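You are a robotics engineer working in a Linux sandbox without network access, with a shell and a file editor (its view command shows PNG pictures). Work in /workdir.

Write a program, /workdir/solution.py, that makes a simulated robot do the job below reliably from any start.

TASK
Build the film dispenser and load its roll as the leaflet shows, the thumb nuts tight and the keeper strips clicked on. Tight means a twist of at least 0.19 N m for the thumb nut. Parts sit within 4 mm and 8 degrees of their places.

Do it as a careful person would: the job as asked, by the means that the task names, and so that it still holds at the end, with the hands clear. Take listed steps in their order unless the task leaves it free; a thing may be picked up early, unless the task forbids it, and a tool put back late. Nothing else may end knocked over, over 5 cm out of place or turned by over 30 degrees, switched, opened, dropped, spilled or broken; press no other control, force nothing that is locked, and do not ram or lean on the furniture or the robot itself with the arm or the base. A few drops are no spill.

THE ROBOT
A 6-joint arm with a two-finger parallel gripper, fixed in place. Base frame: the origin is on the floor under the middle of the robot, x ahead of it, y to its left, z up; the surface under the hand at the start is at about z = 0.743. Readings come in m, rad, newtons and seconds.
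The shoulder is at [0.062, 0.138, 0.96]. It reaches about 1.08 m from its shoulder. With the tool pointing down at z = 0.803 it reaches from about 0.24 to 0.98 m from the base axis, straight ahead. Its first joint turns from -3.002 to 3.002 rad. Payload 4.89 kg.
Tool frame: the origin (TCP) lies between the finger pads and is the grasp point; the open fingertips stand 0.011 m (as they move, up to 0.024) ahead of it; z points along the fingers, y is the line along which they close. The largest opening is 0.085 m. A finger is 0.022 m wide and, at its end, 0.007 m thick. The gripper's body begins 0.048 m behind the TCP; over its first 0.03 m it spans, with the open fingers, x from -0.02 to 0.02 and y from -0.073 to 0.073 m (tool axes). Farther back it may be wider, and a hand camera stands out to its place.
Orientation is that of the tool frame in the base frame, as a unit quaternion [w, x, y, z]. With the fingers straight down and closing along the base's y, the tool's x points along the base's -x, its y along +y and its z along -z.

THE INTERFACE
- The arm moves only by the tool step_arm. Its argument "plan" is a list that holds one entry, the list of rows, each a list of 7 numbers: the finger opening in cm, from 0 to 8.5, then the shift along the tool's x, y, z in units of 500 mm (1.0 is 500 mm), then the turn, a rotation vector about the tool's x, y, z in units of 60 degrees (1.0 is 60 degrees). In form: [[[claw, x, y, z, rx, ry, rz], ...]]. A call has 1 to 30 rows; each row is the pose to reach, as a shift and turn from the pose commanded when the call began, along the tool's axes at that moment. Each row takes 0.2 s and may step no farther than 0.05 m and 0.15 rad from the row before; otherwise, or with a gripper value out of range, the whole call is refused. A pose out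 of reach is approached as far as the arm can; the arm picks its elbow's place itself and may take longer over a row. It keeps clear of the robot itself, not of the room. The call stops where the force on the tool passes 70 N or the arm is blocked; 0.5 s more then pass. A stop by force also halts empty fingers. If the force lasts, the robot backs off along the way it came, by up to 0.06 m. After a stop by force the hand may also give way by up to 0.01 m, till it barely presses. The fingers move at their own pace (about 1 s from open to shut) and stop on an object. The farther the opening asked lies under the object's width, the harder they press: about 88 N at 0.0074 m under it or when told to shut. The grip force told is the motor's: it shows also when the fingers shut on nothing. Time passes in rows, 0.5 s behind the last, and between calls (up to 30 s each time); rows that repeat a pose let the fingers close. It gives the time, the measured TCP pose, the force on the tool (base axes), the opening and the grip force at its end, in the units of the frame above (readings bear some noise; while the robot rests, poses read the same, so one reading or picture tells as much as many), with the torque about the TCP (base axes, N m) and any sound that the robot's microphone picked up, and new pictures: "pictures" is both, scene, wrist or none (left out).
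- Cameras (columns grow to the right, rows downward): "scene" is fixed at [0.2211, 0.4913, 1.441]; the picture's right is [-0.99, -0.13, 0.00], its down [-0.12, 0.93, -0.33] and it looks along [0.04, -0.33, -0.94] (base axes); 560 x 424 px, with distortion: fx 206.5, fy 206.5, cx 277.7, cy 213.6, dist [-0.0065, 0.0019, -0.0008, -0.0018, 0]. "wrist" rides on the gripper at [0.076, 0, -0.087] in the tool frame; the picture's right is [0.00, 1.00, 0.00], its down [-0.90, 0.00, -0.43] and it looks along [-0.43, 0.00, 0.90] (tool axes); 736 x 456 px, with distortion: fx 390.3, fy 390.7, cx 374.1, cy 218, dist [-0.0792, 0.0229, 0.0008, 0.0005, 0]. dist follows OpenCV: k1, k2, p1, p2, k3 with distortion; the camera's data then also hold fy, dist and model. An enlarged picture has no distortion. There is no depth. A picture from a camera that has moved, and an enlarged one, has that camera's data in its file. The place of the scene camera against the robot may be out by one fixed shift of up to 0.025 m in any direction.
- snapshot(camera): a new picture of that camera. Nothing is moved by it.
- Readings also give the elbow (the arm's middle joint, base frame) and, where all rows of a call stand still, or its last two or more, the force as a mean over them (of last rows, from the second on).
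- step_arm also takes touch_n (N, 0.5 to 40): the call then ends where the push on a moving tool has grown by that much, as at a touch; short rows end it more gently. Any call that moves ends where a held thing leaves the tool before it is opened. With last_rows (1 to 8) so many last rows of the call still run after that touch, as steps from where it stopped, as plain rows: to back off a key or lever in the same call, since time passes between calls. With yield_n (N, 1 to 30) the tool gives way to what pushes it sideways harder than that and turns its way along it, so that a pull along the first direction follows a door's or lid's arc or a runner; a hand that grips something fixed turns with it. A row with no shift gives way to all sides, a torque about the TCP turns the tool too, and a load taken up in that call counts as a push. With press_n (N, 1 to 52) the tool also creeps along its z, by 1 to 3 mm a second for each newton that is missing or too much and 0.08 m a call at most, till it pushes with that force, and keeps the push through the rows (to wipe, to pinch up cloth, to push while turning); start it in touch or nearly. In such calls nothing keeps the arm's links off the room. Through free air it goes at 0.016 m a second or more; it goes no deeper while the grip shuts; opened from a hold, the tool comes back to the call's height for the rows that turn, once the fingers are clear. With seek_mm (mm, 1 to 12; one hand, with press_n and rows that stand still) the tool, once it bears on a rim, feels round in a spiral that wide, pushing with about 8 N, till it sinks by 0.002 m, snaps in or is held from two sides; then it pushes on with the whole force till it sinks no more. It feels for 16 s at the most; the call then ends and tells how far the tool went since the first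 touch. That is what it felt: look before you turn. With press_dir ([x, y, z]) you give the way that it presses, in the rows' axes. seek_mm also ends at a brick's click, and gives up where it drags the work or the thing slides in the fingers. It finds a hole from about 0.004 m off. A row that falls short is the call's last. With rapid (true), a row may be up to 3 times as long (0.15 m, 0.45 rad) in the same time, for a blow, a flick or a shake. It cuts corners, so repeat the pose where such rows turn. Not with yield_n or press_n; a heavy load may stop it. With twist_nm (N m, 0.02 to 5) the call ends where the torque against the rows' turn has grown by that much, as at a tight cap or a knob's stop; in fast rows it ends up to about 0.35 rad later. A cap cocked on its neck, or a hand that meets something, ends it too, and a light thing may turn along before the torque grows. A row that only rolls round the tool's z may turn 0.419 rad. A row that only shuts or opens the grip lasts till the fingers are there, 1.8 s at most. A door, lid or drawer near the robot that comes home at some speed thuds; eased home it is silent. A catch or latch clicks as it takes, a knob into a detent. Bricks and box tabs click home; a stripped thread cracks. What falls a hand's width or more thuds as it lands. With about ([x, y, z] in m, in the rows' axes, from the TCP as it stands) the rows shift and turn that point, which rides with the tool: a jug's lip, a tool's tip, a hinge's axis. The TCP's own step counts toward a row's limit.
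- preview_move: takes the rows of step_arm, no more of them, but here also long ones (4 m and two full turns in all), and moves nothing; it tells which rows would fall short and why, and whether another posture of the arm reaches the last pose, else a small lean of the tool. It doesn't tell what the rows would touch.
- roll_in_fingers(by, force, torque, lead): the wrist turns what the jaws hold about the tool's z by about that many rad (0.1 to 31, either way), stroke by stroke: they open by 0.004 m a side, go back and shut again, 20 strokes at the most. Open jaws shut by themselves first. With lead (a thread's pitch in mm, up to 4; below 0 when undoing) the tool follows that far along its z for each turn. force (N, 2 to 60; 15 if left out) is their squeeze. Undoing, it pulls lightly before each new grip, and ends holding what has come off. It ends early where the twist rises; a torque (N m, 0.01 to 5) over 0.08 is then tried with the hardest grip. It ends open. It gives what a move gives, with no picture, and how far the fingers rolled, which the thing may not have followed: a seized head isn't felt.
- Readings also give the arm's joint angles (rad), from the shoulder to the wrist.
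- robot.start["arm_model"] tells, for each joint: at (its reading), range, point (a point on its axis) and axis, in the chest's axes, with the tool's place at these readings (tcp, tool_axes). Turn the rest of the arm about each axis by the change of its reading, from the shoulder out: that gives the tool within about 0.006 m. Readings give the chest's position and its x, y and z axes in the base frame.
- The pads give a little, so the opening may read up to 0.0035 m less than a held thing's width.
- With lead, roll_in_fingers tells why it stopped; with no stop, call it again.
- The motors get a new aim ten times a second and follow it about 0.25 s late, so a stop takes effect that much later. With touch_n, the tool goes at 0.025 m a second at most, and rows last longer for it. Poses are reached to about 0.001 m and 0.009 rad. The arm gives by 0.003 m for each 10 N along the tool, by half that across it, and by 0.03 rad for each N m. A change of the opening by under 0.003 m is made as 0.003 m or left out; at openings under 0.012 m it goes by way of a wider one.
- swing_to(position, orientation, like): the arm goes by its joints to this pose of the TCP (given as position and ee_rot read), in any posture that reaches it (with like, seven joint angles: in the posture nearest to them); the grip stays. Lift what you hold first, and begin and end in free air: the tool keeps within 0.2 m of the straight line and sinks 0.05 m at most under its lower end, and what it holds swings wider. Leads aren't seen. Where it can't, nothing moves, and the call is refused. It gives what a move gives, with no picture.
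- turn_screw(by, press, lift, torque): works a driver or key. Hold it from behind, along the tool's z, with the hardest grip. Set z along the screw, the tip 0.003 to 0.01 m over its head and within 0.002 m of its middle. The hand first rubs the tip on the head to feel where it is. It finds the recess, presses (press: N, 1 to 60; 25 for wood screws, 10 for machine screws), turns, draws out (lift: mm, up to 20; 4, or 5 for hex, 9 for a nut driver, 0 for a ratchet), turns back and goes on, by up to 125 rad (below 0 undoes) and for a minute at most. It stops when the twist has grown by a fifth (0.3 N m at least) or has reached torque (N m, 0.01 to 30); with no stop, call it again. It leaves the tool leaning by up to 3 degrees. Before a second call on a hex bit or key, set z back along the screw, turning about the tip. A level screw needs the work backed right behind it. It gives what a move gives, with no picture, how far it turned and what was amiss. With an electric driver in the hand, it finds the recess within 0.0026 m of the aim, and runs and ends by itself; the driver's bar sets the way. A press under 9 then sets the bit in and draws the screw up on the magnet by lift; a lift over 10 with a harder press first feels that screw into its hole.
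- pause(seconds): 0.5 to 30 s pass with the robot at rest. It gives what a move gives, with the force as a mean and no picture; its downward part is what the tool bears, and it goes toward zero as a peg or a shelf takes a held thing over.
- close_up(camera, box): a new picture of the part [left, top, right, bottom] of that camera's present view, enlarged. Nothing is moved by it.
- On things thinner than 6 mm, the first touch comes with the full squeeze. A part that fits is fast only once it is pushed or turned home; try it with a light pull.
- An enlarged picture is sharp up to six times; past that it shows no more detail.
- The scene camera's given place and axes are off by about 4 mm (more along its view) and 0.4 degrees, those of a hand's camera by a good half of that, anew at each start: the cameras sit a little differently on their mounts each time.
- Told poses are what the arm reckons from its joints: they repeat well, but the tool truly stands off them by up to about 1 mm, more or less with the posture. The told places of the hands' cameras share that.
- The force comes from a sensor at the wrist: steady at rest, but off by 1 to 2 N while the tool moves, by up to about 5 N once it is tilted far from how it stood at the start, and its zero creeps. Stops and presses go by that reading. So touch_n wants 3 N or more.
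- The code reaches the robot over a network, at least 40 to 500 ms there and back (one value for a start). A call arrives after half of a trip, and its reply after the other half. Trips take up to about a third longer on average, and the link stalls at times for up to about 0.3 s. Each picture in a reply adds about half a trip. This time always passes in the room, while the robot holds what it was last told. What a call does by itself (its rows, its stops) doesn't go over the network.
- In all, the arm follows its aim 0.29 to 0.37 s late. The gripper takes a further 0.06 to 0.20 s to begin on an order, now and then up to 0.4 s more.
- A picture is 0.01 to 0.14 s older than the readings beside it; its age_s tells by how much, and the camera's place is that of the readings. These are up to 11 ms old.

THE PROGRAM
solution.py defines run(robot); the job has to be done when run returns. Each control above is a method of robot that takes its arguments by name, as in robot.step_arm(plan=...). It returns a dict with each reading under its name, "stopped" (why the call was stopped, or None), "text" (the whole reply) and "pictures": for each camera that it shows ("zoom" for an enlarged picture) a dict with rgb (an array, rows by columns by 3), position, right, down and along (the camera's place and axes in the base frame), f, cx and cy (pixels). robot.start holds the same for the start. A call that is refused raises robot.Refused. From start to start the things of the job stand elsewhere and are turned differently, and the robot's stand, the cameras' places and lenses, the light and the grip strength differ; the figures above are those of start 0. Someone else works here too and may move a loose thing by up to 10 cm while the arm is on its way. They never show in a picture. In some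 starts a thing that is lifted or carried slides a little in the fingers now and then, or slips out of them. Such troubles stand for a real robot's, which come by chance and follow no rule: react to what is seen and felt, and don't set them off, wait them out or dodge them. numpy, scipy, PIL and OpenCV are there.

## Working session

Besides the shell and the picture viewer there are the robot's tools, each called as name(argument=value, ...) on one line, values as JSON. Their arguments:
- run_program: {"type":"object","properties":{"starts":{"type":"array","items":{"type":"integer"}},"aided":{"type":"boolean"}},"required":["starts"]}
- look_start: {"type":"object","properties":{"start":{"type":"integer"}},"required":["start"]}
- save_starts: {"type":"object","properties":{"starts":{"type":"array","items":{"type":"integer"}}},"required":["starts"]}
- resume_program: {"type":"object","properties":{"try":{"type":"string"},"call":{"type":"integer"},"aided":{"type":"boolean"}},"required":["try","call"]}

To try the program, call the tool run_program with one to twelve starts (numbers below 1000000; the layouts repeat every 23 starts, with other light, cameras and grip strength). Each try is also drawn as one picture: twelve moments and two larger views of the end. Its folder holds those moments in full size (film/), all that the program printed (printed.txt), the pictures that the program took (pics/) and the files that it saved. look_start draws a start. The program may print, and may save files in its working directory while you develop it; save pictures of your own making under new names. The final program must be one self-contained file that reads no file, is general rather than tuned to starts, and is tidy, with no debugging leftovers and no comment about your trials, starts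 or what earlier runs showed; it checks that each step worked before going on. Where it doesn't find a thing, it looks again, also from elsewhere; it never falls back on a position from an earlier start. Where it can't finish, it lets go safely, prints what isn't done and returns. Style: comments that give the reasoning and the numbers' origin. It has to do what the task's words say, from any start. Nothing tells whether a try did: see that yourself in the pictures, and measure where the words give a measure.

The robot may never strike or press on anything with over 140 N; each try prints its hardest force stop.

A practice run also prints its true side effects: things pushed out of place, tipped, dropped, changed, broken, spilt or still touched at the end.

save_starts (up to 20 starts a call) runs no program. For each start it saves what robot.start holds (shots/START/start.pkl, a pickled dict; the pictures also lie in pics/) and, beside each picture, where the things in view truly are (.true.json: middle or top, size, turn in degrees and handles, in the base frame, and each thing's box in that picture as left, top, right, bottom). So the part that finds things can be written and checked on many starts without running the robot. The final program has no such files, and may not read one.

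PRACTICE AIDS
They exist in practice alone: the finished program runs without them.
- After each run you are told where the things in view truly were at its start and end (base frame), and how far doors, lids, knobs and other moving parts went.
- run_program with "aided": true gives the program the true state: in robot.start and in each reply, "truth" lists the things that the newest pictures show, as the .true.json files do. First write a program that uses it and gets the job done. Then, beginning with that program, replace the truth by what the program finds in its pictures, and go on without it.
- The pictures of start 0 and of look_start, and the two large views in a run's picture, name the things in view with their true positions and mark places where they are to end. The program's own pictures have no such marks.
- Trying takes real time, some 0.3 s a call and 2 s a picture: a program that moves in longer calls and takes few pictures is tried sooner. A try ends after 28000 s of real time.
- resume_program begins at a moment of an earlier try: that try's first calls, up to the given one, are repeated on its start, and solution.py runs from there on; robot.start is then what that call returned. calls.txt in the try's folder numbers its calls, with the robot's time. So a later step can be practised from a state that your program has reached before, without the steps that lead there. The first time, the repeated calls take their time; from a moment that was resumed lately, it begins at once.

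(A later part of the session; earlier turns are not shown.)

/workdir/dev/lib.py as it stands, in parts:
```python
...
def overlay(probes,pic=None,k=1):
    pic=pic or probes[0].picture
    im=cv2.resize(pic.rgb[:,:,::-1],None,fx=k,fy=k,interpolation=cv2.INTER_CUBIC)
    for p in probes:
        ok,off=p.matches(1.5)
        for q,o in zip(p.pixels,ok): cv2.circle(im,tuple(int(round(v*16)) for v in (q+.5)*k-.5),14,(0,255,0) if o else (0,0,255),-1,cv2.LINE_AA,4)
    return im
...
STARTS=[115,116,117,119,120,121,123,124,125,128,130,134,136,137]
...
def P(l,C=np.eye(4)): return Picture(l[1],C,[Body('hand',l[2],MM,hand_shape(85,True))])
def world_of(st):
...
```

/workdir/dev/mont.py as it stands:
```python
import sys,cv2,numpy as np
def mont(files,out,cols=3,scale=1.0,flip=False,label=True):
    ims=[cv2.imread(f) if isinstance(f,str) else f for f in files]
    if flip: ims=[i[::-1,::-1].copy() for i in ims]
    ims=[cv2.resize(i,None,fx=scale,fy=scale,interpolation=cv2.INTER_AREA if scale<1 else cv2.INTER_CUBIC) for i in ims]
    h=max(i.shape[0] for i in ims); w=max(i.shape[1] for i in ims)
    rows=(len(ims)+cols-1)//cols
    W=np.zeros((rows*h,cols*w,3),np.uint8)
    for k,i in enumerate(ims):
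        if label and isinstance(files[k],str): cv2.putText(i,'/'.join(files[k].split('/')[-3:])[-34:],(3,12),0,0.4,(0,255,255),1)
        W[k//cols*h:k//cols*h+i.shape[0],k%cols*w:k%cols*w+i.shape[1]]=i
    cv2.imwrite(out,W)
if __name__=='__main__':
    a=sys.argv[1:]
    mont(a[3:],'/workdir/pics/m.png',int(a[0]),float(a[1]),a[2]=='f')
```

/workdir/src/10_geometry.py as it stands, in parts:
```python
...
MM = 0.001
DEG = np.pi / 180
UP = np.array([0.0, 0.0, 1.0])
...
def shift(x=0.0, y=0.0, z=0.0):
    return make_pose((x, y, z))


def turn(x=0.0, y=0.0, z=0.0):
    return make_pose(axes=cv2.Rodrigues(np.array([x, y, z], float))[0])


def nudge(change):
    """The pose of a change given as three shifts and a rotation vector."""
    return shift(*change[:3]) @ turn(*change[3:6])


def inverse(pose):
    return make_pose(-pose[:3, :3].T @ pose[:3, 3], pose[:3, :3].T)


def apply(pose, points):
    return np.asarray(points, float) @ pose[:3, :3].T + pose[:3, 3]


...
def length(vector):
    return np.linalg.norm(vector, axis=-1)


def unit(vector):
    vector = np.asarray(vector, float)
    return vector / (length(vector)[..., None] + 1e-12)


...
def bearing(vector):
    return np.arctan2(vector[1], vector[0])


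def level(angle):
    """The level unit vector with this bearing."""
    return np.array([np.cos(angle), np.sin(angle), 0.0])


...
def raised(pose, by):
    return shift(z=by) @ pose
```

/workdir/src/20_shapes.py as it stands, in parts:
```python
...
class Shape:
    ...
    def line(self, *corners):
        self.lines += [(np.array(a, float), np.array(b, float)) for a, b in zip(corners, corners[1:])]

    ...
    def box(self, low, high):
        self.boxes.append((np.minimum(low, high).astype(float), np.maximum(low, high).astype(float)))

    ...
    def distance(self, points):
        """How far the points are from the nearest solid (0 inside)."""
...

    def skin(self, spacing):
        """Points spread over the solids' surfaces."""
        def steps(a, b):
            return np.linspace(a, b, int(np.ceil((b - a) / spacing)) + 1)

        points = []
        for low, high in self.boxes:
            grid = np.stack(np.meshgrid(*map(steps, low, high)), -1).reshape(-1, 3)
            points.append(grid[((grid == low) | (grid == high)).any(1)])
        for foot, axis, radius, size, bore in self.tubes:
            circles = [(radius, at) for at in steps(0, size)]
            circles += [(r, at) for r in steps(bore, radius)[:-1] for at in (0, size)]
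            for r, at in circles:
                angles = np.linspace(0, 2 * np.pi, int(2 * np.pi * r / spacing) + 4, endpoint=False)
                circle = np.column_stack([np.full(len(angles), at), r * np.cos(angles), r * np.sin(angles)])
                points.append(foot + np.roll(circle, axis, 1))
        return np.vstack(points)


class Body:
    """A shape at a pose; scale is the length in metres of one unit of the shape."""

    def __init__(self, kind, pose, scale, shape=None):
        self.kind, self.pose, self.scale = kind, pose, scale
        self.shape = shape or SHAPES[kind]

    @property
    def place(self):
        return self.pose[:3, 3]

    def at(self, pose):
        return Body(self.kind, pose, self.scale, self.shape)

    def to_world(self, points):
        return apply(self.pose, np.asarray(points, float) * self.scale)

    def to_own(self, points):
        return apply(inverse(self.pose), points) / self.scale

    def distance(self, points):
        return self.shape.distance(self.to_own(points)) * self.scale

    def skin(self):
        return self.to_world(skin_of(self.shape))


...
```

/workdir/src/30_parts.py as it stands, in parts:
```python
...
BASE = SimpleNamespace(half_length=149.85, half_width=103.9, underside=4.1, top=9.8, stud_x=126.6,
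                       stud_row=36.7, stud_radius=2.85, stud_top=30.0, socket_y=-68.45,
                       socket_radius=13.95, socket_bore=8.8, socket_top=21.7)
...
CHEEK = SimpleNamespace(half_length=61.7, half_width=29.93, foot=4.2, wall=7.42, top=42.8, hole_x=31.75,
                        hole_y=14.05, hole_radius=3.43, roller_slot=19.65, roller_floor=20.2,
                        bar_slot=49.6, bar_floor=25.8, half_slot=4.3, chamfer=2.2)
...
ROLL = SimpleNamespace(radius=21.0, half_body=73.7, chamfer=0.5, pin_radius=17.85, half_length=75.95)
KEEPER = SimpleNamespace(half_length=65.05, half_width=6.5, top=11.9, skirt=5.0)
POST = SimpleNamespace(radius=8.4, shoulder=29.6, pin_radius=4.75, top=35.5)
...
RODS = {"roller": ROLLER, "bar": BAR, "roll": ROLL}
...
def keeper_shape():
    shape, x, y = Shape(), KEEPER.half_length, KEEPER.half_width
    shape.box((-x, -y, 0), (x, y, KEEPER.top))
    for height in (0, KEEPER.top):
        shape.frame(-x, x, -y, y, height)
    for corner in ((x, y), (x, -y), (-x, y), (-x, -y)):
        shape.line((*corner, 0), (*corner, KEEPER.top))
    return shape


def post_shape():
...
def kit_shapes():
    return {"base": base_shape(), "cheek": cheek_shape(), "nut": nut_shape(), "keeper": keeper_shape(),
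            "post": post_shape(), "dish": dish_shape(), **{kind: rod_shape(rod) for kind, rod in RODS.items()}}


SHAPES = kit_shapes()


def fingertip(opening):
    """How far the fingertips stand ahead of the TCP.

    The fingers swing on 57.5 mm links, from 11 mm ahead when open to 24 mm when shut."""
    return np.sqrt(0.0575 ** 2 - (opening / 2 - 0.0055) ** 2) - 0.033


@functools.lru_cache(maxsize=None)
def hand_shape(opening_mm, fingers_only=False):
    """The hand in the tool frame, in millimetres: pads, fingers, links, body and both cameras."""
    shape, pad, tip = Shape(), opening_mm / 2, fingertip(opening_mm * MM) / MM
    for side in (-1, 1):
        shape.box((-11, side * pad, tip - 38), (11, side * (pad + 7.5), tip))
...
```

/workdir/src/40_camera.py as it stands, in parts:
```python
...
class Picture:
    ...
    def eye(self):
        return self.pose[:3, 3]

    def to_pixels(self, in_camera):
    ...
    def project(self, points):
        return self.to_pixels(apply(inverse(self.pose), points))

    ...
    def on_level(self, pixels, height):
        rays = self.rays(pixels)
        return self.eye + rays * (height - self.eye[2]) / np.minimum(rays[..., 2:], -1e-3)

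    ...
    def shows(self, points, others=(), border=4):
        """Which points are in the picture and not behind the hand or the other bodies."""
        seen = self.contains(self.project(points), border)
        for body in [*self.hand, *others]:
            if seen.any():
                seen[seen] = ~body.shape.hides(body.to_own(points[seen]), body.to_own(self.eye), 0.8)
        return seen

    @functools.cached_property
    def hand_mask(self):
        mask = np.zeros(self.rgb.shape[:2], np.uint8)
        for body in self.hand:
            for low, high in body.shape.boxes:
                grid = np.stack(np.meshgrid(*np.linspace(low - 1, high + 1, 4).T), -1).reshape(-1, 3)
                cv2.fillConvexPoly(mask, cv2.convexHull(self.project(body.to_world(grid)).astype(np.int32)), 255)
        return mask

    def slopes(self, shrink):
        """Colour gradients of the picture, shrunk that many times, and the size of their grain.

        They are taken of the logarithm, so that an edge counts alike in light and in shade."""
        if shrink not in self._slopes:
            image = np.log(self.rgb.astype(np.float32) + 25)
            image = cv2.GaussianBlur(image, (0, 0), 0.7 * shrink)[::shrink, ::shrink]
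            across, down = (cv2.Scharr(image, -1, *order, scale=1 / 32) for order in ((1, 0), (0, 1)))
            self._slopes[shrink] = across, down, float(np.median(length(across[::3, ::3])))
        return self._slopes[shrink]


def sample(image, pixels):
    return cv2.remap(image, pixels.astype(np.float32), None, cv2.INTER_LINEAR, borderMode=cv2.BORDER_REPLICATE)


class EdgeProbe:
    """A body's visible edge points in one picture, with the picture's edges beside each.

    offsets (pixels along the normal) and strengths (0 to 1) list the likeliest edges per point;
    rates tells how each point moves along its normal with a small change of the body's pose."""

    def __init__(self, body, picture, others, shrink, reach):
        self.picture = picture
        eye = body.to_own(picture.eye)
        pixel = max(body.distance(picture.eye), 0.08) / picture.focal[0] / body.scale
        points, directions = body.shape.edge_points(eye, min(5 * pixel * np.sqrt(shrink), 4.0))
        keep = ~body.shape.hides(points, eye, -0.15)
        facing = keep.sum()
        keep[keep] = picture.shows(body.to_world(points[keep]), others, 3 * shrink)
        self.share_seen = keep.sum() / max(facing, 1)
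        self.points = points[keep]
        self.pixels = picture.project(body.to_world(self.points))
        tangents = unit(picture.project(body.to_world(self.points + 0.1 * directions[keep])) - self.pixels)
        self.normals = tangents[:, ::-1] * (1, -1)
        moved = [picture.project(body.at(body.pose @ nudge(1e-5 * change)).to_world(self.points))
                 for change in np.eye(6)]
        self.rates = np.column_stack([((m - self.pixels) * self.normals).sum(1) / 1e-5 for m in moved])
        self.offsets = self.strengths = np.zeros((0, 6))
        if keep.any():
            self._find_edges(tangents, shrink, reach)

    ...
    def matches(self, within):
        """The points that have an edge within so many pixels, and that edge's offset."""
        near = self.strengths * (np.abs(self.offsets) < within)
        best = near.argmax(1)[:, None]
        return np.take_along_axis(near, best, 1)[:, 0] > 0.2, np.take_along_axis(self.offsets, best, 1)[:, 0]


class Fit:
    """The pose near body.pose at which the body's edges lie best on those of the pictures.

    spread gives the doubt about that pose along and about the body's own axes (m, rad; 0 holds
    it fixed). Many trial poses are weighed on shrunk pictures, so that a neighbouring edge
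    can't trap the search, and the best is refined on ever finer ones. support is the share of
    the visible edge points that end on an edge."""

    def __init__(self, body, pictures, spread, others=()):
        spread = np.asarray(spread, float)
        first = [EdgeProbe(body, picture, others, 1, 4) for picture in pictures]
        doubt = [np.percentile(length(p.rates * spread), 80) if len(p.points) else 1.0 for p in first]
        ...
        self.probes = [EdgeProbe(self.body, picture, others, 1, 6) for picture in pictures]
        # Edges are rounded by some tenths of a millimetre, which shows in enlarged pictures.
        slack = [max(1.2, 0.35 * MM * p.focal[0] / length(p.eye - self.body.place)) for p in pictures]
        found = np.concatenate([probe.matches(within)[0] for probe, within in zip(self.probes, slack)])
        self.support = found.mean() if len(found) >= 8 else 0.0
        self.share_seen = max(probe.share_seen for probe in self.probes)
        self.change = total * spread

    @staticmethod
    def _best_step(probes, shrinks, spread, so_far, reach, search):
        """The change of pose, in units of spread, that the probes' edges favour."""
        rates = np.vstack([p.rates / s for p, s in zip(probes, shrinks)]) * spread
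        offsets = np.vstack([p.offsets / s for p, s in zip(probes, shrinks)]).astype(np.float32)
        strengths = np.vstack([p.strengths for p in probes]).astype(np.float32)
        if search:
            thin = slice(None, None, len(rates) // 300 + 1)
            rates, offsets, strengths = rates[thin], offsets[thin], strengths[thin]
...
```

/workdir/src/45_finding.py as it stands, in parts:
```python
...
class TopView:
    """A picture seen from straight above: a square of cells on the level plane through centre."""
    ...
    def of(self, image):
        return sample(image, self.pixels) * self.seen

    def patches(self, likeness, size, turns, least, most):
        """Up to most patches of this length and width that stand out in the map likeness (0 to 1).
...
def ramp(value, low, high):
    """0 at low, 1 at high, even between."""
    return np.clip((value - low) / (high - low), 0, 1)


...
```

View /workdir/pics/m.png

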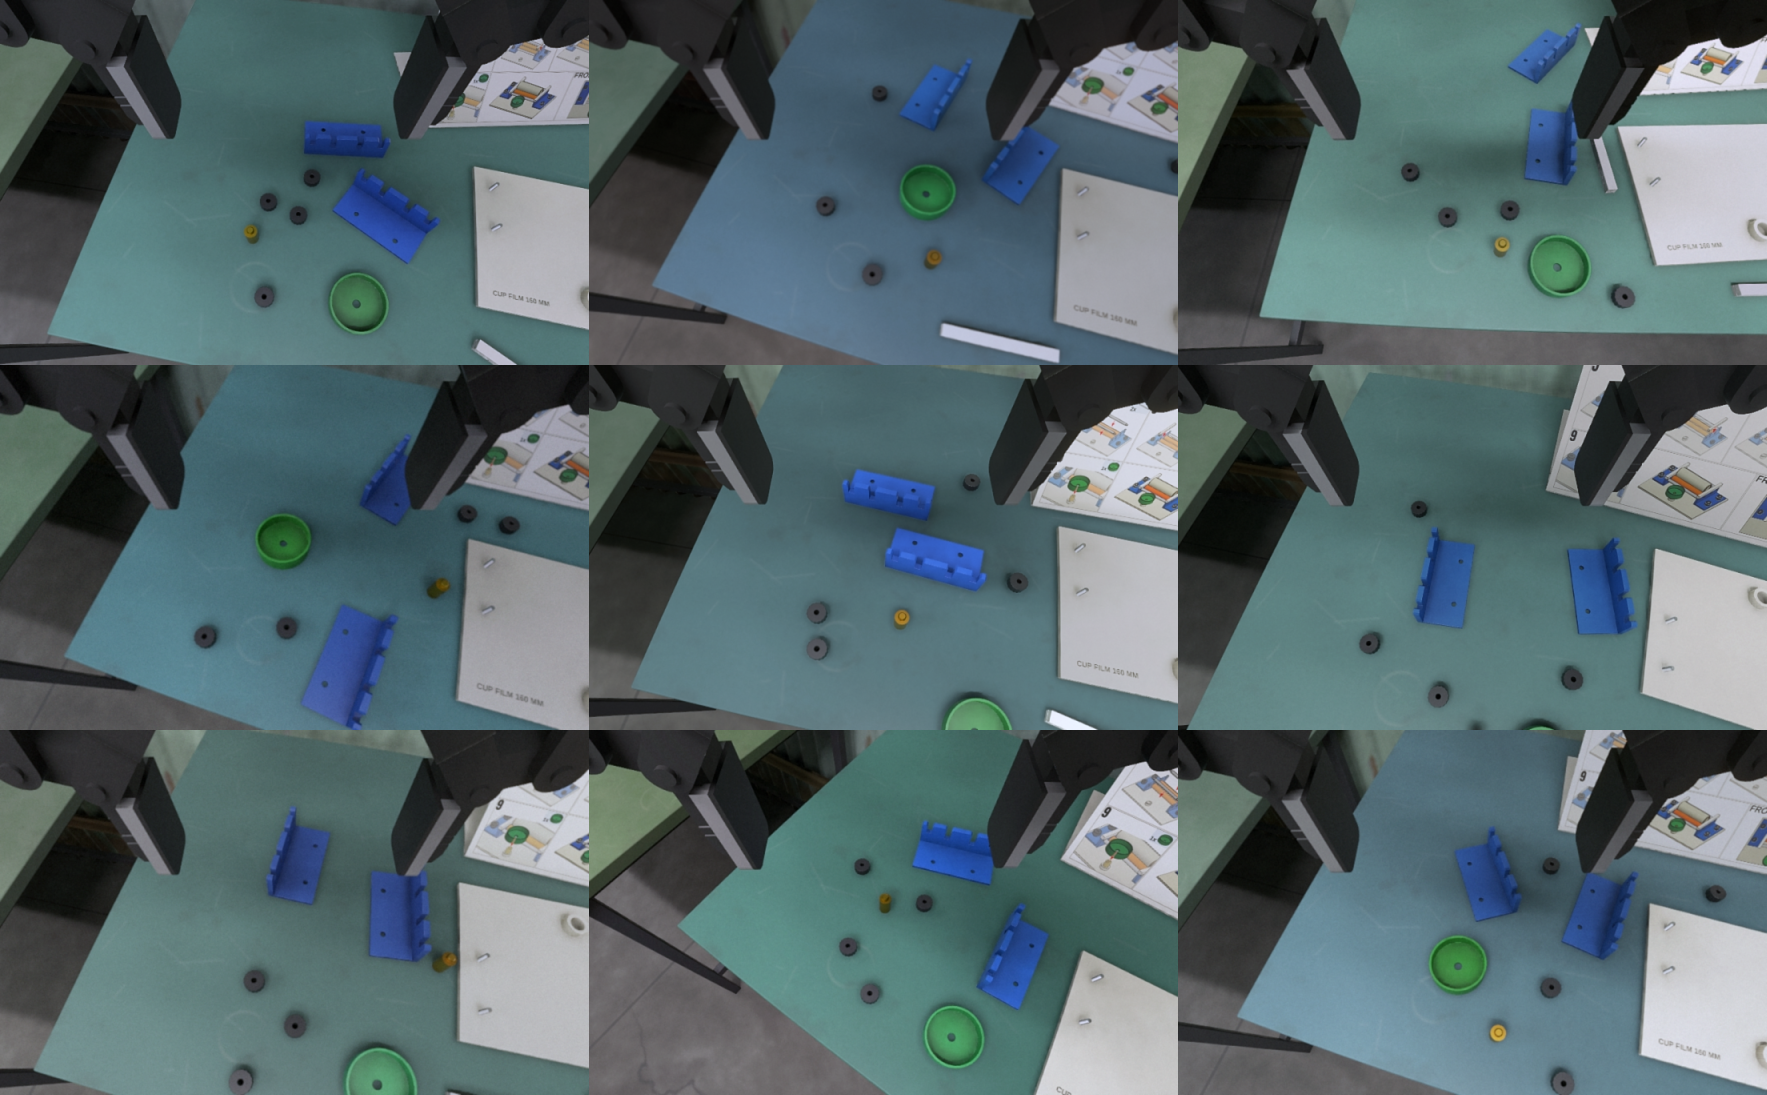

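```bash
cd /workdir; python3 - <<'EOF'
s=open('/workdir/src/40_camera.py').read()
s=s.replace('''    rates tells how each point moves along its normal with a small change of the body's pose."""

    def __init__(self, body, picture, others, shrink, reach):''','''    rates tells how each point moves along its normal as the body shifts and turns in frame."""

    def __init__(self, body, frame, picture, others, shrink, reach):''')
s=s.replace('''        moved = [picture.project(body.at(body.pose @ nudge(1e-5 * change)).to_world(self.points))
                 for change in np.eye(6)]
''','''        in_frame = apply(inverse(frame), body.to_world(self.points))
        moved = [picture.project(apply(frame @ nudge(1e-5 * change), in_frame)) for change in np.eye(6)]
''')
a=s.index('    spread gives the doubt'); b=s.index('    @staticmethod')
s=s[:a]+'''    spread gives the doubt about that pose along and about the axes of frame, by default the
    body's own (m, rad; 0 holds it fixed). Many trial poses are weighed on shrunk pictures, so
    that a neighbouring edge can't trap the search, and the best is refined on ever finer ones.
    support is the share of the visible edge points that end on an edge."""

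    def __init__(self, body, pictures, spread, others=(), frame=None):
        spread, frame = np.asarray(spread, float), body.pose if frame is None else frame
        first = [EdgeProbe(body, frame, picture, others, 1, 4) for picture in pictures]
        doubt = [np.percentile(length(p.rates * spread), 80) if len(p.points) else 1.0 for p in first]
        # The search covers 2.5 times the doubt in at most 24 pixels of the shrunk picture.
        shrinks = 2 ** np.clip(np.ceil(np.log2(np.maximum(doubt, 0.1) * 2.5 / 24)), 0, 3).astype(int)
        self.body, total, reach = body, np.zeros(6), int(np.clip(max(doubt / shrinks) * 2.5, 6, 24))
        for stage in range(int(np.log2(shrinks.max())) + 3):
            probes = [EdgeProbe(self.body, frame, p, others, s, reach) for p, s in zip(pictures, shrinks)]
            if sum(len(probe.points) for probe in probes) < 8:
                break
            total += self._best_step(probes, shrinks, spread, total, reach, search=stage == 0)
            self.body = body.at(frame @ nudge(total * spread) @ inverse(frame) @ body.pose)
            shrinks, reach = np.maximum(shrinks // (2 if stage else 1), 1), 6
        self.probes = [EdgeProbe(self.body, frame, picture, others, 1, 6) for picture in pictures]
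        # Edges are rounded by some tenths of a millimetre, which shows in enlarged pictures.
        slack = [max(1.2, 0.35 * MM * p.focal[0] / length(p.eye - self.body.place)) for p in pictures]
        self.found = [probe.matches(within)[0] for probe, within in zip(self.probes, slack)]
        found = np.concatenate(self.found)
        self.count = len(found)
        self.support = found.mean() if len(found) >= 8 else 0.0
        self.share_seen = max(probe.share_seen for probe in self.probes)
        self.change = total * spread

'''+s[b:]
a=s.index('    @functools.cached_property'); b=s.index('    def slopes')
s=s[:a]+'''    def silhouette(self, bodies, grown=0):
        """The pixels that these bodies cover, grown by so many pixels."""
        mask = np.zeros(self.rgb.shape[:2], np.uint8)
        for body in bodies:
            for skin in skins_of(body.shape):
                in_camera = apply(inverse(self.pose), body.to_world(skin))
                pixels = self.to_pixels(in_camera[in_camera[:, 2] > 0.01]).round().astype(np.int32)
                if len(pixels):
                    cv2.fillConvexPoly(mask, cv2.convexHull(pixels), 1)
        return cv2.dilate(mask, disc(grown))

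    @functools.cached_property
    def hand_mask(self):
        return self.silhouette(self.hand, 4)

'''+s[b:]
s=s.replace('''def sample(image''','''def disc(radius):
    return cv2.getStructuringElement(cv2.MORPH_ELLIPSE, (2 * int(radius) + 1,) * 2)


def sample(image''')
open('/workdir/src/40_camera.py','w').write(s)

s=open('/workdir/src/20_shapes.py').read()
a=s.index('    def skin(self, spacing)'); b=s.index('class Body')
s=s[:a].rstrip()+'''


@functools.lru_cache(maxsize=128)
def skins_of(shape):
    """For each solid, points spread over its surface: 4 mm apart, more on large solids."""
    def steps(a, b, spacing):
        return np.linspace(a, b, int(np.ceil((b - a) / spacing)) + 1)

    skins = []
    for low, high in shape.boxes:
        spacing = max(4.0, np.median(high - low) / 6)
        grid = np.stack(np.meshgrid(*(steps(a, b, spacing) for a, b in zip(low, high))), -1).reshape(-1, 3)
        skins.append(grid[((grid == low) | (grid == high)).any(1)])
    for foot, axis, radius, size, bore in shape.tubes:
        spacing, points = max(4.0, radius / 4), []
        circles = [(radius, at) for at in steps(0, size, spacing)]
        circles += [(r, at) for r in steps(bore, radius, spacing)[:-1] for at in (0, size)]
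        for r, at in circles:
            angles = np.linspace(0, 2 * np.pi, 4 * int(np.pi * r / spacing / 2 + 1), endpoint=False)
            circle = np.column_stack([np.full(len(angles), at), r * np.cos(angles), r * np.sin(angles)])
            points.append(foot + np.roll(circle, axis, 1))
        skins.append(np.vstack(points))
    return skins


'''+s[b:]
a=s.index('    def skin(self):')
s=s[:a]+'''    @functools.cached_property
    def skin(self):
        return self.to_world(np.vstack(skins_of(self.shape)))

    @functools.cached_property
    def bounds(self):
        return self.skin.min(0), self.skin.max(0)

    @property
    def middle(self):
        return np.mean(self.bounds, 0)


'''
open('/workdir/src/20_shapes.py','w').write(s)

s=open('/workdir/src/30_parts.py').read()
s=s.replace("KEEPER = SimpleNamespace(half_length=65.05, half_width=6.5, top=11.9, skirt=5.0)","# A keeper has a pocket underneath that takes the top of a cheek's wall.\nKEEPER = SimpleNamespace(half_length=65.05, half_width=6.55, top=11.9, pocket=3.7)")
s=s.replace('''        shape.line((*corner, 0), (*corner, KEEPER.top))
''','''        shape.line((*corner, 0), (*corner, KEEPER.top))
    x, y = CHEEK.half_length + 0.4, CHEEK.wall / 2 + 0.4
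    shape.frame(-x, x, -y, y, 0)
''')
s=s.replace('''SHAPES = kit_shapes()
''','''SHAPES = kit_shapes()

# The ways a part can come to lie, the right way up first. A cheek that has fallen on its face
# rests on the edges of its foot and its wall.
TENT = np.pi + np.arctan2(CHEEK.top - CHEEK.foot, 2 * CHEEK.half_width - CHEEK.wall)
LIES = {"cheek": [turn(), turn(x=np.pi / 2), turn(x=TENT)], "post": [turn(), turn(y=np.pi / 2)],
        **dict.fromkeys(("nut", "keeper", "dish"), [turn(), turn(x=np.pi / 2), turn(x=np.pi)]),
        **dict.fromkeys(RODS, [turn()])}


def lying(kind, lie, scale):
    """The part lying that way on the plane z = 0, its middle over the origin."""
    body = Body(kind, lie, scale)
    return body.at(shift(*-body.middle[:2], -body.bounds[0][2]) @ lie)
''')
open('/workdir/src/30_parts.py','w').write(s)
EOF
cat >> src/45_finding.py <<'EOF'
class Colours:
    """Tells the parts from the table by their tint: the logarithms of red and of blue over green.

    The base's plate is taken as white, which removes the camera's colour cast. The tints are
    then about: table (-0.35, 0.05), cheek (-0.5, 0.6), dish (-0.7, -0.5), roller (0.55, -1),
    post (0.15, -0.8), the wooden rest (0.2, -0.4) and all grey or white parts (-0.03, 0.03).
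    The limits below lie between these."""

    GREY = np.array([-0.03, 0.03], np.float32)

    def __init__(self, picture, base):
        view = TopView(picture, base.place, 0.25, 4 * MM)
        colours = sample(picture.rgb, view.pixels)
        gap = base.distance(view.points + BASE.top * base.scale * UP)
        self.white = np.median(colours[view.seen & (gap < 2 * MM)], 0).astype(np.float32)
        tints = self._split(colours[view.seen & (gap > 15 * MM)])[:, :2]
        strength = length(tints - self.GREY)
        self.table = np.median(tints[strength >= min(0.12, np.median(strength))], 0)

    def _split(self, rgb):
        red, green, blue = np.moveaxis(np.log(rgb / self.white + 0.03), -1, 0)
        return np.stack([red - green, blue - green, green], -1)

    def maps(self, picture):
        """For each kind of thing, how much each pixel looks like it (0 to 1)."""
        split = self._split(cv2.GaussianBlur(picture.rgb.astype(np.float32), (0, 0), 0.7))
        tint, red, blue = split[..., :2], split[..., 0], split[..., 1]
        bare = (length(tint - self.table) < 0.5 * length(self.table - self.GREY)) & (picture.hand_mask == 0)
        bare = cv2.morphologyEx(bare.astype(np.uint8), cv2.MORPH_OPEN, disc(2))
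        # Sheen and shade change the table's look, so parts are compared with the table near them.
        usual = np.array([*self.table, np.median(split[..., 2][bare >= bare.max()])], np.float32)
        weight = cv2.blur(bare.astype(np.float32), (151, 151))[..., None]
        table = (cv2.blur(split * bare[..., None], (151, 151)) + 0.01 * usual) / (weight + 0.01)
        grey = ramp(length(tint - self.GREY) / length(table[..., :2] - self.GREY), 0.7, 0.4)
        light, bluer = split[..., 2] - table[..., 2], blue - table[..., 1]
        return {"table": bare, "bar": grey, "nut": grey * ramp(light, 0.2, 0.0),
                "keeper": grey * ramp(light, 0.0, 0.25), "roll": grey * ramp(light, -0.2, 0.0),
                "cheek": ramp(bluer, 0.1, 0.25), "roller": ramp(red, 0.2, 0.35),
                "dish": ramp(bluer, -0.08, -0.18) * ramp(red, -0.1, -0.25),
                "post": ramp(blue, -0.2, -0.4) * ramp(np.abs(red - 0.1), 0.35, 0.25),
                "wood": ramp(red, 0.0, 0.1) * ramp(blue, -0.08, -0.2)}


def spot_leaflet(pictures, colours, base, outward):
    """The leaflet on its easel, as a board to keep clear of, or None.

    Its foot is the longest straight border, facing the robot, of the large white area that no
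    picture shows as table. The board is 0.32 m tall and leans back by about 35 degrees; 28 are
    assumed to be safe."""
    views = [TopView(picture, base.place + 0.15 * outward, 0.65, 4 * MM) for picture in pictures]
    paper, table = np.zeros((2, *views[0].seen.shape))
    for picture, view in zip(pictures, views):
        maps = colours.maps(picture)
        paper += view.of(maps["keeper"] * (1 - picture.silhouette([base], 3)))
        table += view.of(maps["table"])
    times_seen = sum(view.seen for view in views)
    area = cv2.morphologyEx((paper > 0.3 * times_seen).astype(np.uint8), cv2.MORPH_CLOSE, disc(5))
    area[(table > 0.5 * times_seen) | (base.distance(views[0].points) < 8 * MM)] = 0
    outlines = cv2.findContours(area, cv2.RETR_EXTERNAL, cv2.CHAIN_APPROX_NONE)[0]
    area = cv2.morphologyEx(cv2.drawContours(area, outlines, -1, 1, -1), cv2.MORPH_OPEN, disc(9))
    outlines = cv2.findContours(area, cv2.RETR_EXTERNAL, cv2.CHAIN_APPROX_NONE)[0]
    if not outlines:
        return None
    columns, rows = max(outlines, key=cv2.contourArea)[:, 0].T
    border = views[0].points[rows, columns]
    lines = []
    for angle in bearing(outward) + np.arange(-45, 46) * DEG:
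        depth = border @ level(angle)
        near = np.abs(depth - np.arange(depth.min(), depth.min() + 0.06, 2 * MM)[:, None]) < 4 * MM
        on_line = near[near.sum(1).argmax()]
        lines.append((on_line.sum(), angle, depth[on_line].mean()))
    _, angle, depth = max(lines)
    foot = shift(*depth * level(angle)[:2], base.place[2]) @ turn(z=angle - np.pi / 2)
    along, back, _ = apply(inverse(foot), border).T / MM
    shape = Shape()
    shape.box((along[np.abs(back) < 15].min() - 10, 0, 0), (along[np.abs(back) < 15].max() + 10, 150, 330))
    return Body("leaflet", foot @ turn(x=-28 * DEG), MM, shape)


def fit_lying(kind, lie, place, scale, pictures, others):
    """The best fit of a part that lies that way at about this level pose, either way round."""
    body = lying(kind, lie, scale)
    long, wide, _ = body.bounds[1] - body.bounds[0]
    if kind in RODS:
        # A rod may lie on the table, on its rest 10 mm higher, or with one end on each.
        return Fit(body.at(raised(place, 5 * MM) @ body.pose), pictures,
                   (7 * MM, 5 * MM, 5 * MM, 0, 0.04, 0.3 * wide / long + 0.03), others)
    slack = 3 * MM + 0.1 * wide
    if kind != "cheek" and kind != "keeper" and abs(lie[2, 2]) > 0.9:
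        turns, spin = 1, 0
    else:
        turns, spin = (2, 0.25 * wide / long + 0.03) if long > 0.05 else (8, 0.25)
    fits = [Fit(body.at(place @ turn(z=angle) @ body.pose), pictures, (slack, slack, MM, 0, 0, spin), others, place)
            for angle in np.arange(turns) * 2 * np.pi / turns]
    return max(fits, key=lambda fit: fit.support)


def spot_parts(picture, maps, centre, radius, scale, wanted, fixed):
    """The loose parts round centre, a point on the table, that the picture shows whole.

    wanted counts them by kind; fixed are the bodies to leave out. A patch of the right colour
    and size on the table gives a guess, and the part's edges have to bear it out."""
    free = 1 - picture.silhouette(fixed, 2)
    tabletop = np.zeros_like(free)
    bare = cv2.findNonZero(cv2.morphologyEx(maps["table"], cv2.MORPH_OPEN, disc(7)))
    if bare is not None:
        tabletop = cv2.dilate(cv2.fillConvexPoly(tabletop, cv2.convexHull(bare), 1), disc(2))
    sightings = []
    for kind, count in wanted.items():
        low, high = lying(kind, turn(), scale).bounds
        long, wide, tall = high - low
        view = TopView(picture, centre + tall / 2 * UP, radius, max(2 * MM, wide / 14))
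        turns = 1 if long < 1.2 * wide else max(18, int(3 * long / wide))
        for score, place in view.patches(view.of(maps[kind] * free * tabletop), (long, wide), turns, 0.4, count + 2):
            place = raised(place, -tall / 2)
            ends = apply(place, [(side * (long / 2 + 6 * MM), 0, tall / 2) for side in (-1, 0, 1)])
            if not picture.shows(ends).all() or (length(ends - view.centre) > radius).any():
                continue
            for lie in LIES[kind]:
                fit = fit_lying(kind, lie, place, scale, [picture], ())
                inside = picture.silhouette([fit.body]) > 0
                if fit.support > 0.6 and fit.share_seen > 0.8 and maps[kind][inside].mean() > 0.55:
                    sightings.append((score * fit.support, fit.body))
                    if fit.support > 0.75:
                        break
    parts = []
    for quality, body in sorted(sightings, key=lambda entry: -entry[0]):
        if not any(same_place(body, other) for _, other in parts):
            parts.append((quality, body))
    return parts


def same_place(body, other):
    """Whether two sightings cover much the same piece of the table."""
    if length(body.middle - other.middle) > 0.12:
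        return False
    other = other.at(raised(other.pose, body.middle[2] - other.middle[2]))
    return max((a.distance(b.skin) < 4 * MM).mean() for a, b in ((body, other), (other, body))) > 0.4


EOF
cat > dev/det1.py <<'EOF'
exec(open('/workdir/dev/lib.py').read())
WANT=dict(cheek=2,nut=4,roller=2,bar=2,keeper=2,roll=1,post=1,dish=1)
ims=[]
for st in [int(a) for a in sys.argv[1:]] or STARTS:
    L,base,C,parts=world_of(st)
    col=Colours(P([l for l in L if l[0]=='cal'][0],C),base)
    pics=[P(l,C) for l in L if l[0]=='survey']; out=unit((base.place-(.06,0,0))*(1,1,0))
    t=time.time(); leaf=spot_leaflet(pics,col,base,out); t1=time.time()-t
    hits=[[] for _ in parts]; false=[]; t=time.time()
    for k,p in enumerate(pics):
        found=spot_parts(p,col.maps(p),p.on_level(p.centre,base.place[2]),0.42,base.scale,WANT,[base,leaf])
        for q,b in found:
            d=[length((o.middle-b.middle)[:2]) if o.kind==b.kind else 9 for o in parts]; i=np.argmin(d)
            good=d[i]<0.012 and (b.kind in RODS or b.pose[2,2]>.9) and (b.kind!='cheek' or b.pose[:3,0]@parts[i].pose[:3,0]>.98)
            if good: hits[i].append(q)
            else: false.append(f'{k}:{b.kind}:{q:.2f}:{d[i]*1000:.0f}'+('' if b.pose[2,2]>.9 else 'L'))
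        if k==2:
            im=p.rgb[:,:,::-1].copy()
            for b in [leaf]+[b for q,b in found]: cv2.drawContours(im,cv2.findContours(p.silhouette([b]),0,1)[0],-1,(0,0,255),1)
            ims.append(np.ascontiguousarray(im[::-1,::-1]))
    print(st,'t %.1f %.1f'%(t1,(time.time()-t)/5),'leaf w %.0f'%(leaf.shape.boxes[0][1]-leaf.shape.boxes[0][0])[0],'weak',[f'{b.kind}:{max(h,default=0):.2f}' for b,h in zip(parts,hits) if max(h,default=0)<0.55],'false',false)
mont(ims[:12],'/workdir/pics/m.png',4,0.6)
EOF
python3 dev/det1.py
```

```text
115 t 0.3 1.5 leaf w 439 weak ['cheek:0.55', 'cheek:0.49', 'roll:0.45', 'post:0.47'] false ['2:nut:0.30:643L']
116 t 0.3 1.6 leaf w 442 weak ['cheek:0.54', 'cheek:0.52', 'bar:0.46'] false []
117 t 0.3 1.6 leaf w 413 weak ['cheek:0.51', 'cheek:0.49', 'bar:0.00'] false ['1:cheek:0.30:6L', '2:bar:0.57:13']
119 t 0.3 1.5 leaf w 406 weak ['cheek:0.48', 'bar:0.00', 'roll:0.00', 'dish:0.53'] false ['2:nut:0.31:436L', '2:nut:0.30:422L', '3:keeper:0.43:431L']
120 t 0.3 1.8 leaf w 421 weak ['cheek:0.55'] false ['0:bar:0.45:1021', '2:keeper:0.56:1L']
121 t 0.3 1.4 leaf w 448 weak ['cheek:0.50', 'bar:0.00', 'bar:0.00', 'roll:0.00', 'dish:0.46'] false ['2:nut:0.47:515L', '2:nut:0.38:496L', '2:nut:0.37:539L']
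123 t 0.3 1.1 leaf w 410 weak ['cheek:0.46', 'bar:0.50', 'bar:0.50', 'roll:0.49', 'dish:0.00'] false []
124 t 0.3 1.4 leaf w 457 weak ['cheek:0.54', 'bar:0.43', 'post:0.00', 'dish:0.00'] false []
125 t 0.3 1.1 leaf w 449 weak ['cheek:0.52', 'roll:0.41', 'post:0.49', 'dish:0.00', 'nut:0.00', 'nut:0.00', 'keeper:0.00'] false []
128 t 0.3 1.1 leaf w 450 weak ['cheek:0.00', 'bar:0.49', 'roll:0.00', 'post:0.52'] false ['4:keeper:0.36:315L', '4:keeper:0.33:336L']
130 t 0.3 1.5 leaf w 456 weak ['cheek:0.51', 'bar:0.00', 'roll:0.40'] false ['3:keeper:0.27:466', '4:bar:0.43:14']
134 t 0.3 1.3 leaf w 471 weak ['bar:0.55', 'bar:0.48', 'roll:0.44', 'dish:0.00', 'nut:0.00', 'nut:0.00'] false ['3:keeper:0.28:481']
136 t 0.3 1.2 leaf w 422 weak ['bar:0.54', 'bar:0.51', 'roll:0.39', 'dish:0.00'] false []
137 t 0.3 1.9 leaf w 458 weak ['cheek:0.54', 'bar:0.53', 'bar:0.44', 'roll:0.51', 'dish:0.00', 'nut:0.00', 'keeper:0.00'] false ['2:bar:0.54:13']
```

View /workdir/pics/m.png

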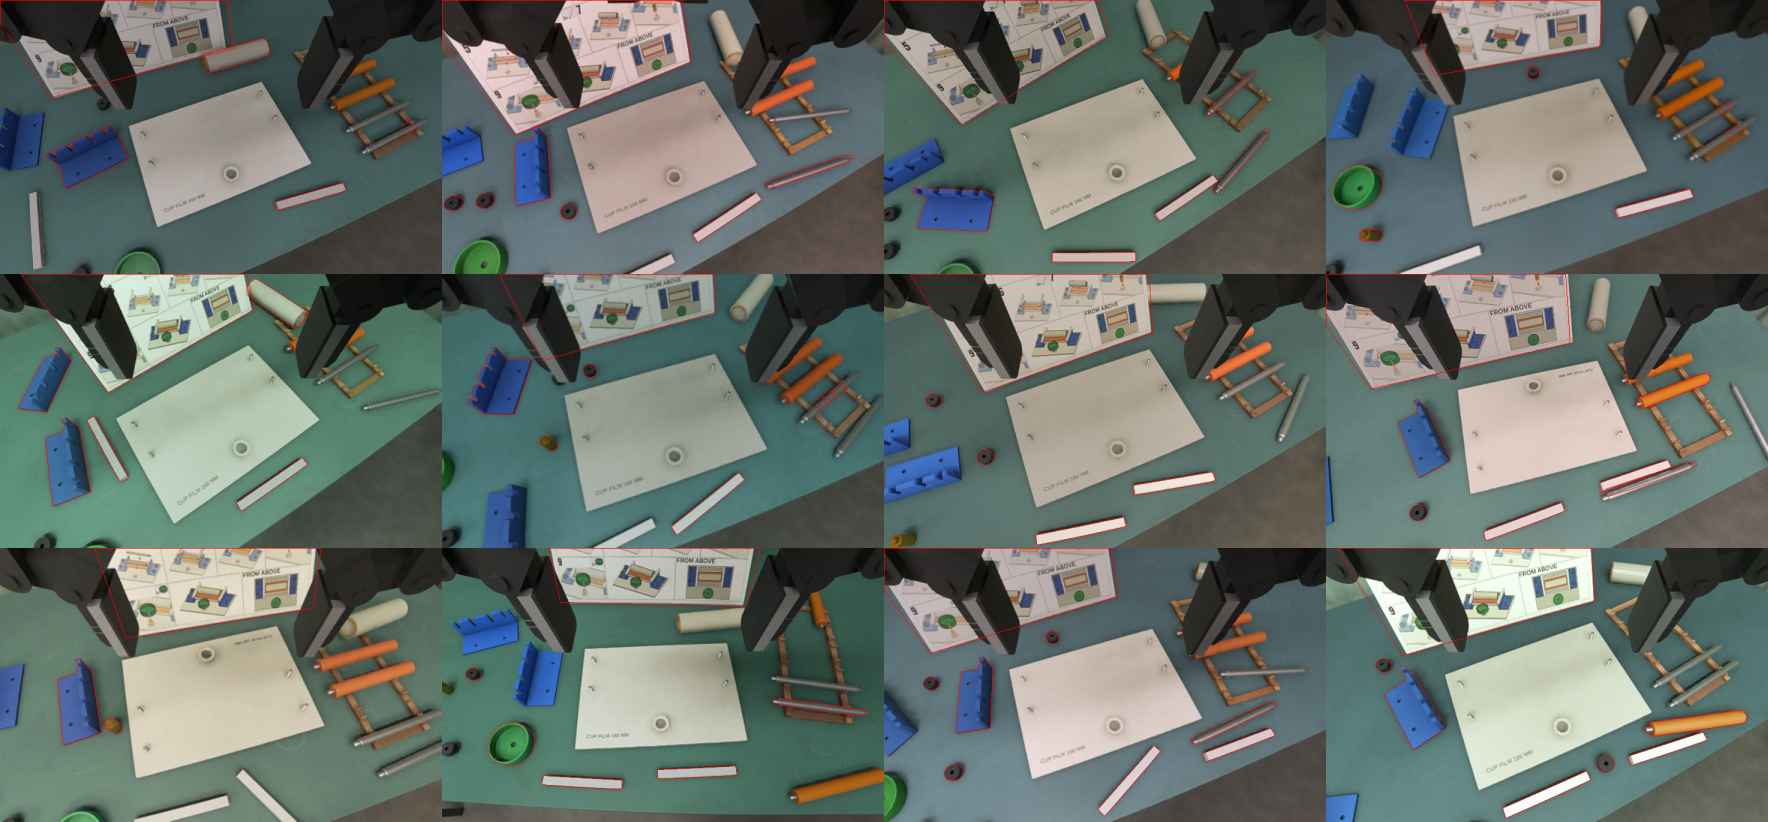

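```bash
cd /workdir; cat > dev/det2.py <<'EOF'
exec(open('/workdir/dev/lib.py').read())
ims=[]
for st,kind in ((117,'bar'),(121,'bar'),(130,'bar'),(119,'roll'),(121,'roll'),(128,'roll')):
    L,base,C,parts=world_of(st)
    col=Colours(P([l for l in L if l[0]=='cal'][0],C),base)
    pics=[P(l,C) for l in L if l[0]=='survey']
    for b in [b for b in parts if b.kind==kind]:
        p=max(pics,key=lambda p:p.shows(b.skin,border=20).mean()-0.1*length(p.eye-b.place)); m=col.maps(p)
        low,high=lying(kind,turn(),base.scale).bounds; long,wide,tall=high-low
        v=TopView(p,(*b.place[:2],base.place[2]+tall/2),0.15,max(.002,wide/14))
        pa=v.patches(v.of(m[kind]),(long,wide),45,0.3,3); sc,pl=min(pa,key=lambda e:length(e[1][:2,3]-b.place[:2]))
        f=fit_lying(kind,turn(),raised(pl,-tall/2),base.scale,[p],()); g=Fit(b,[p],[.001,.001,.001,0,.01,.01])
        print(st,kind,'patch %.2f'%sc,((pl[:2,3]-b.place[:2])*1000).round(),'fit %.2f true %.2f'%(f.support,g.support),'cover %.2f'%m[kind][p.silhouette([f.body])>0].mean(),((f.body.place-b.place)*1000).round())
        c=p.project(b.place).astype(int); im=cv2.copyMakeBorder(overlay(f.probes,k=2),160,160,160,160,0)[2*c[1]:2*c[1]+320,2*c[0]:2*c[0]+320]; ims.append(im)
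mont(ims,'/workdir/pics/m.png',5,1)
EOF
python3 dev/det2.py
```

```text
117 bar patch 0.73 [1. 2.] fit 0.74 true 0.32 cover 0.47 [ 2.  7. -6.]
117 bar patch 0.78 [2. 3.] fit 0.52 true 0.55 cover 0.76 [2. 3. 1.]
121 bar patch 0.73 [ 0. -0.] fit 0.53 true 0.49 cover 0.82 [-1.  4.  1.]
121 bar patch 0.75 [3. 1.] fit 0.58 true 0.55 cover 0.76 [2. 3. 3.]
130 bar patch 0.82 [-0.  0.] fit 0.78 true 0.74 cover 0.71 [ 1.  2. 12.]
130 bar patch 0.66 [2. 1.] fit 0.69 true 0.56 cover 0.76 [ -2.  14. -17.]
119 roll patch 0.57 [29.  8.] fit 0.70 true 0.88 cover 0.91 [10.  3. -5.]
121 roll patch 0.48 [35.  2.] fit 0.54 true 0.89 cover 0.84 [38. -4. -2.]
128 roll patch 0.53 [  2. -19.] fit 0.90 true 0.91 cover 0.91 [ 2. -3. -2.]
```

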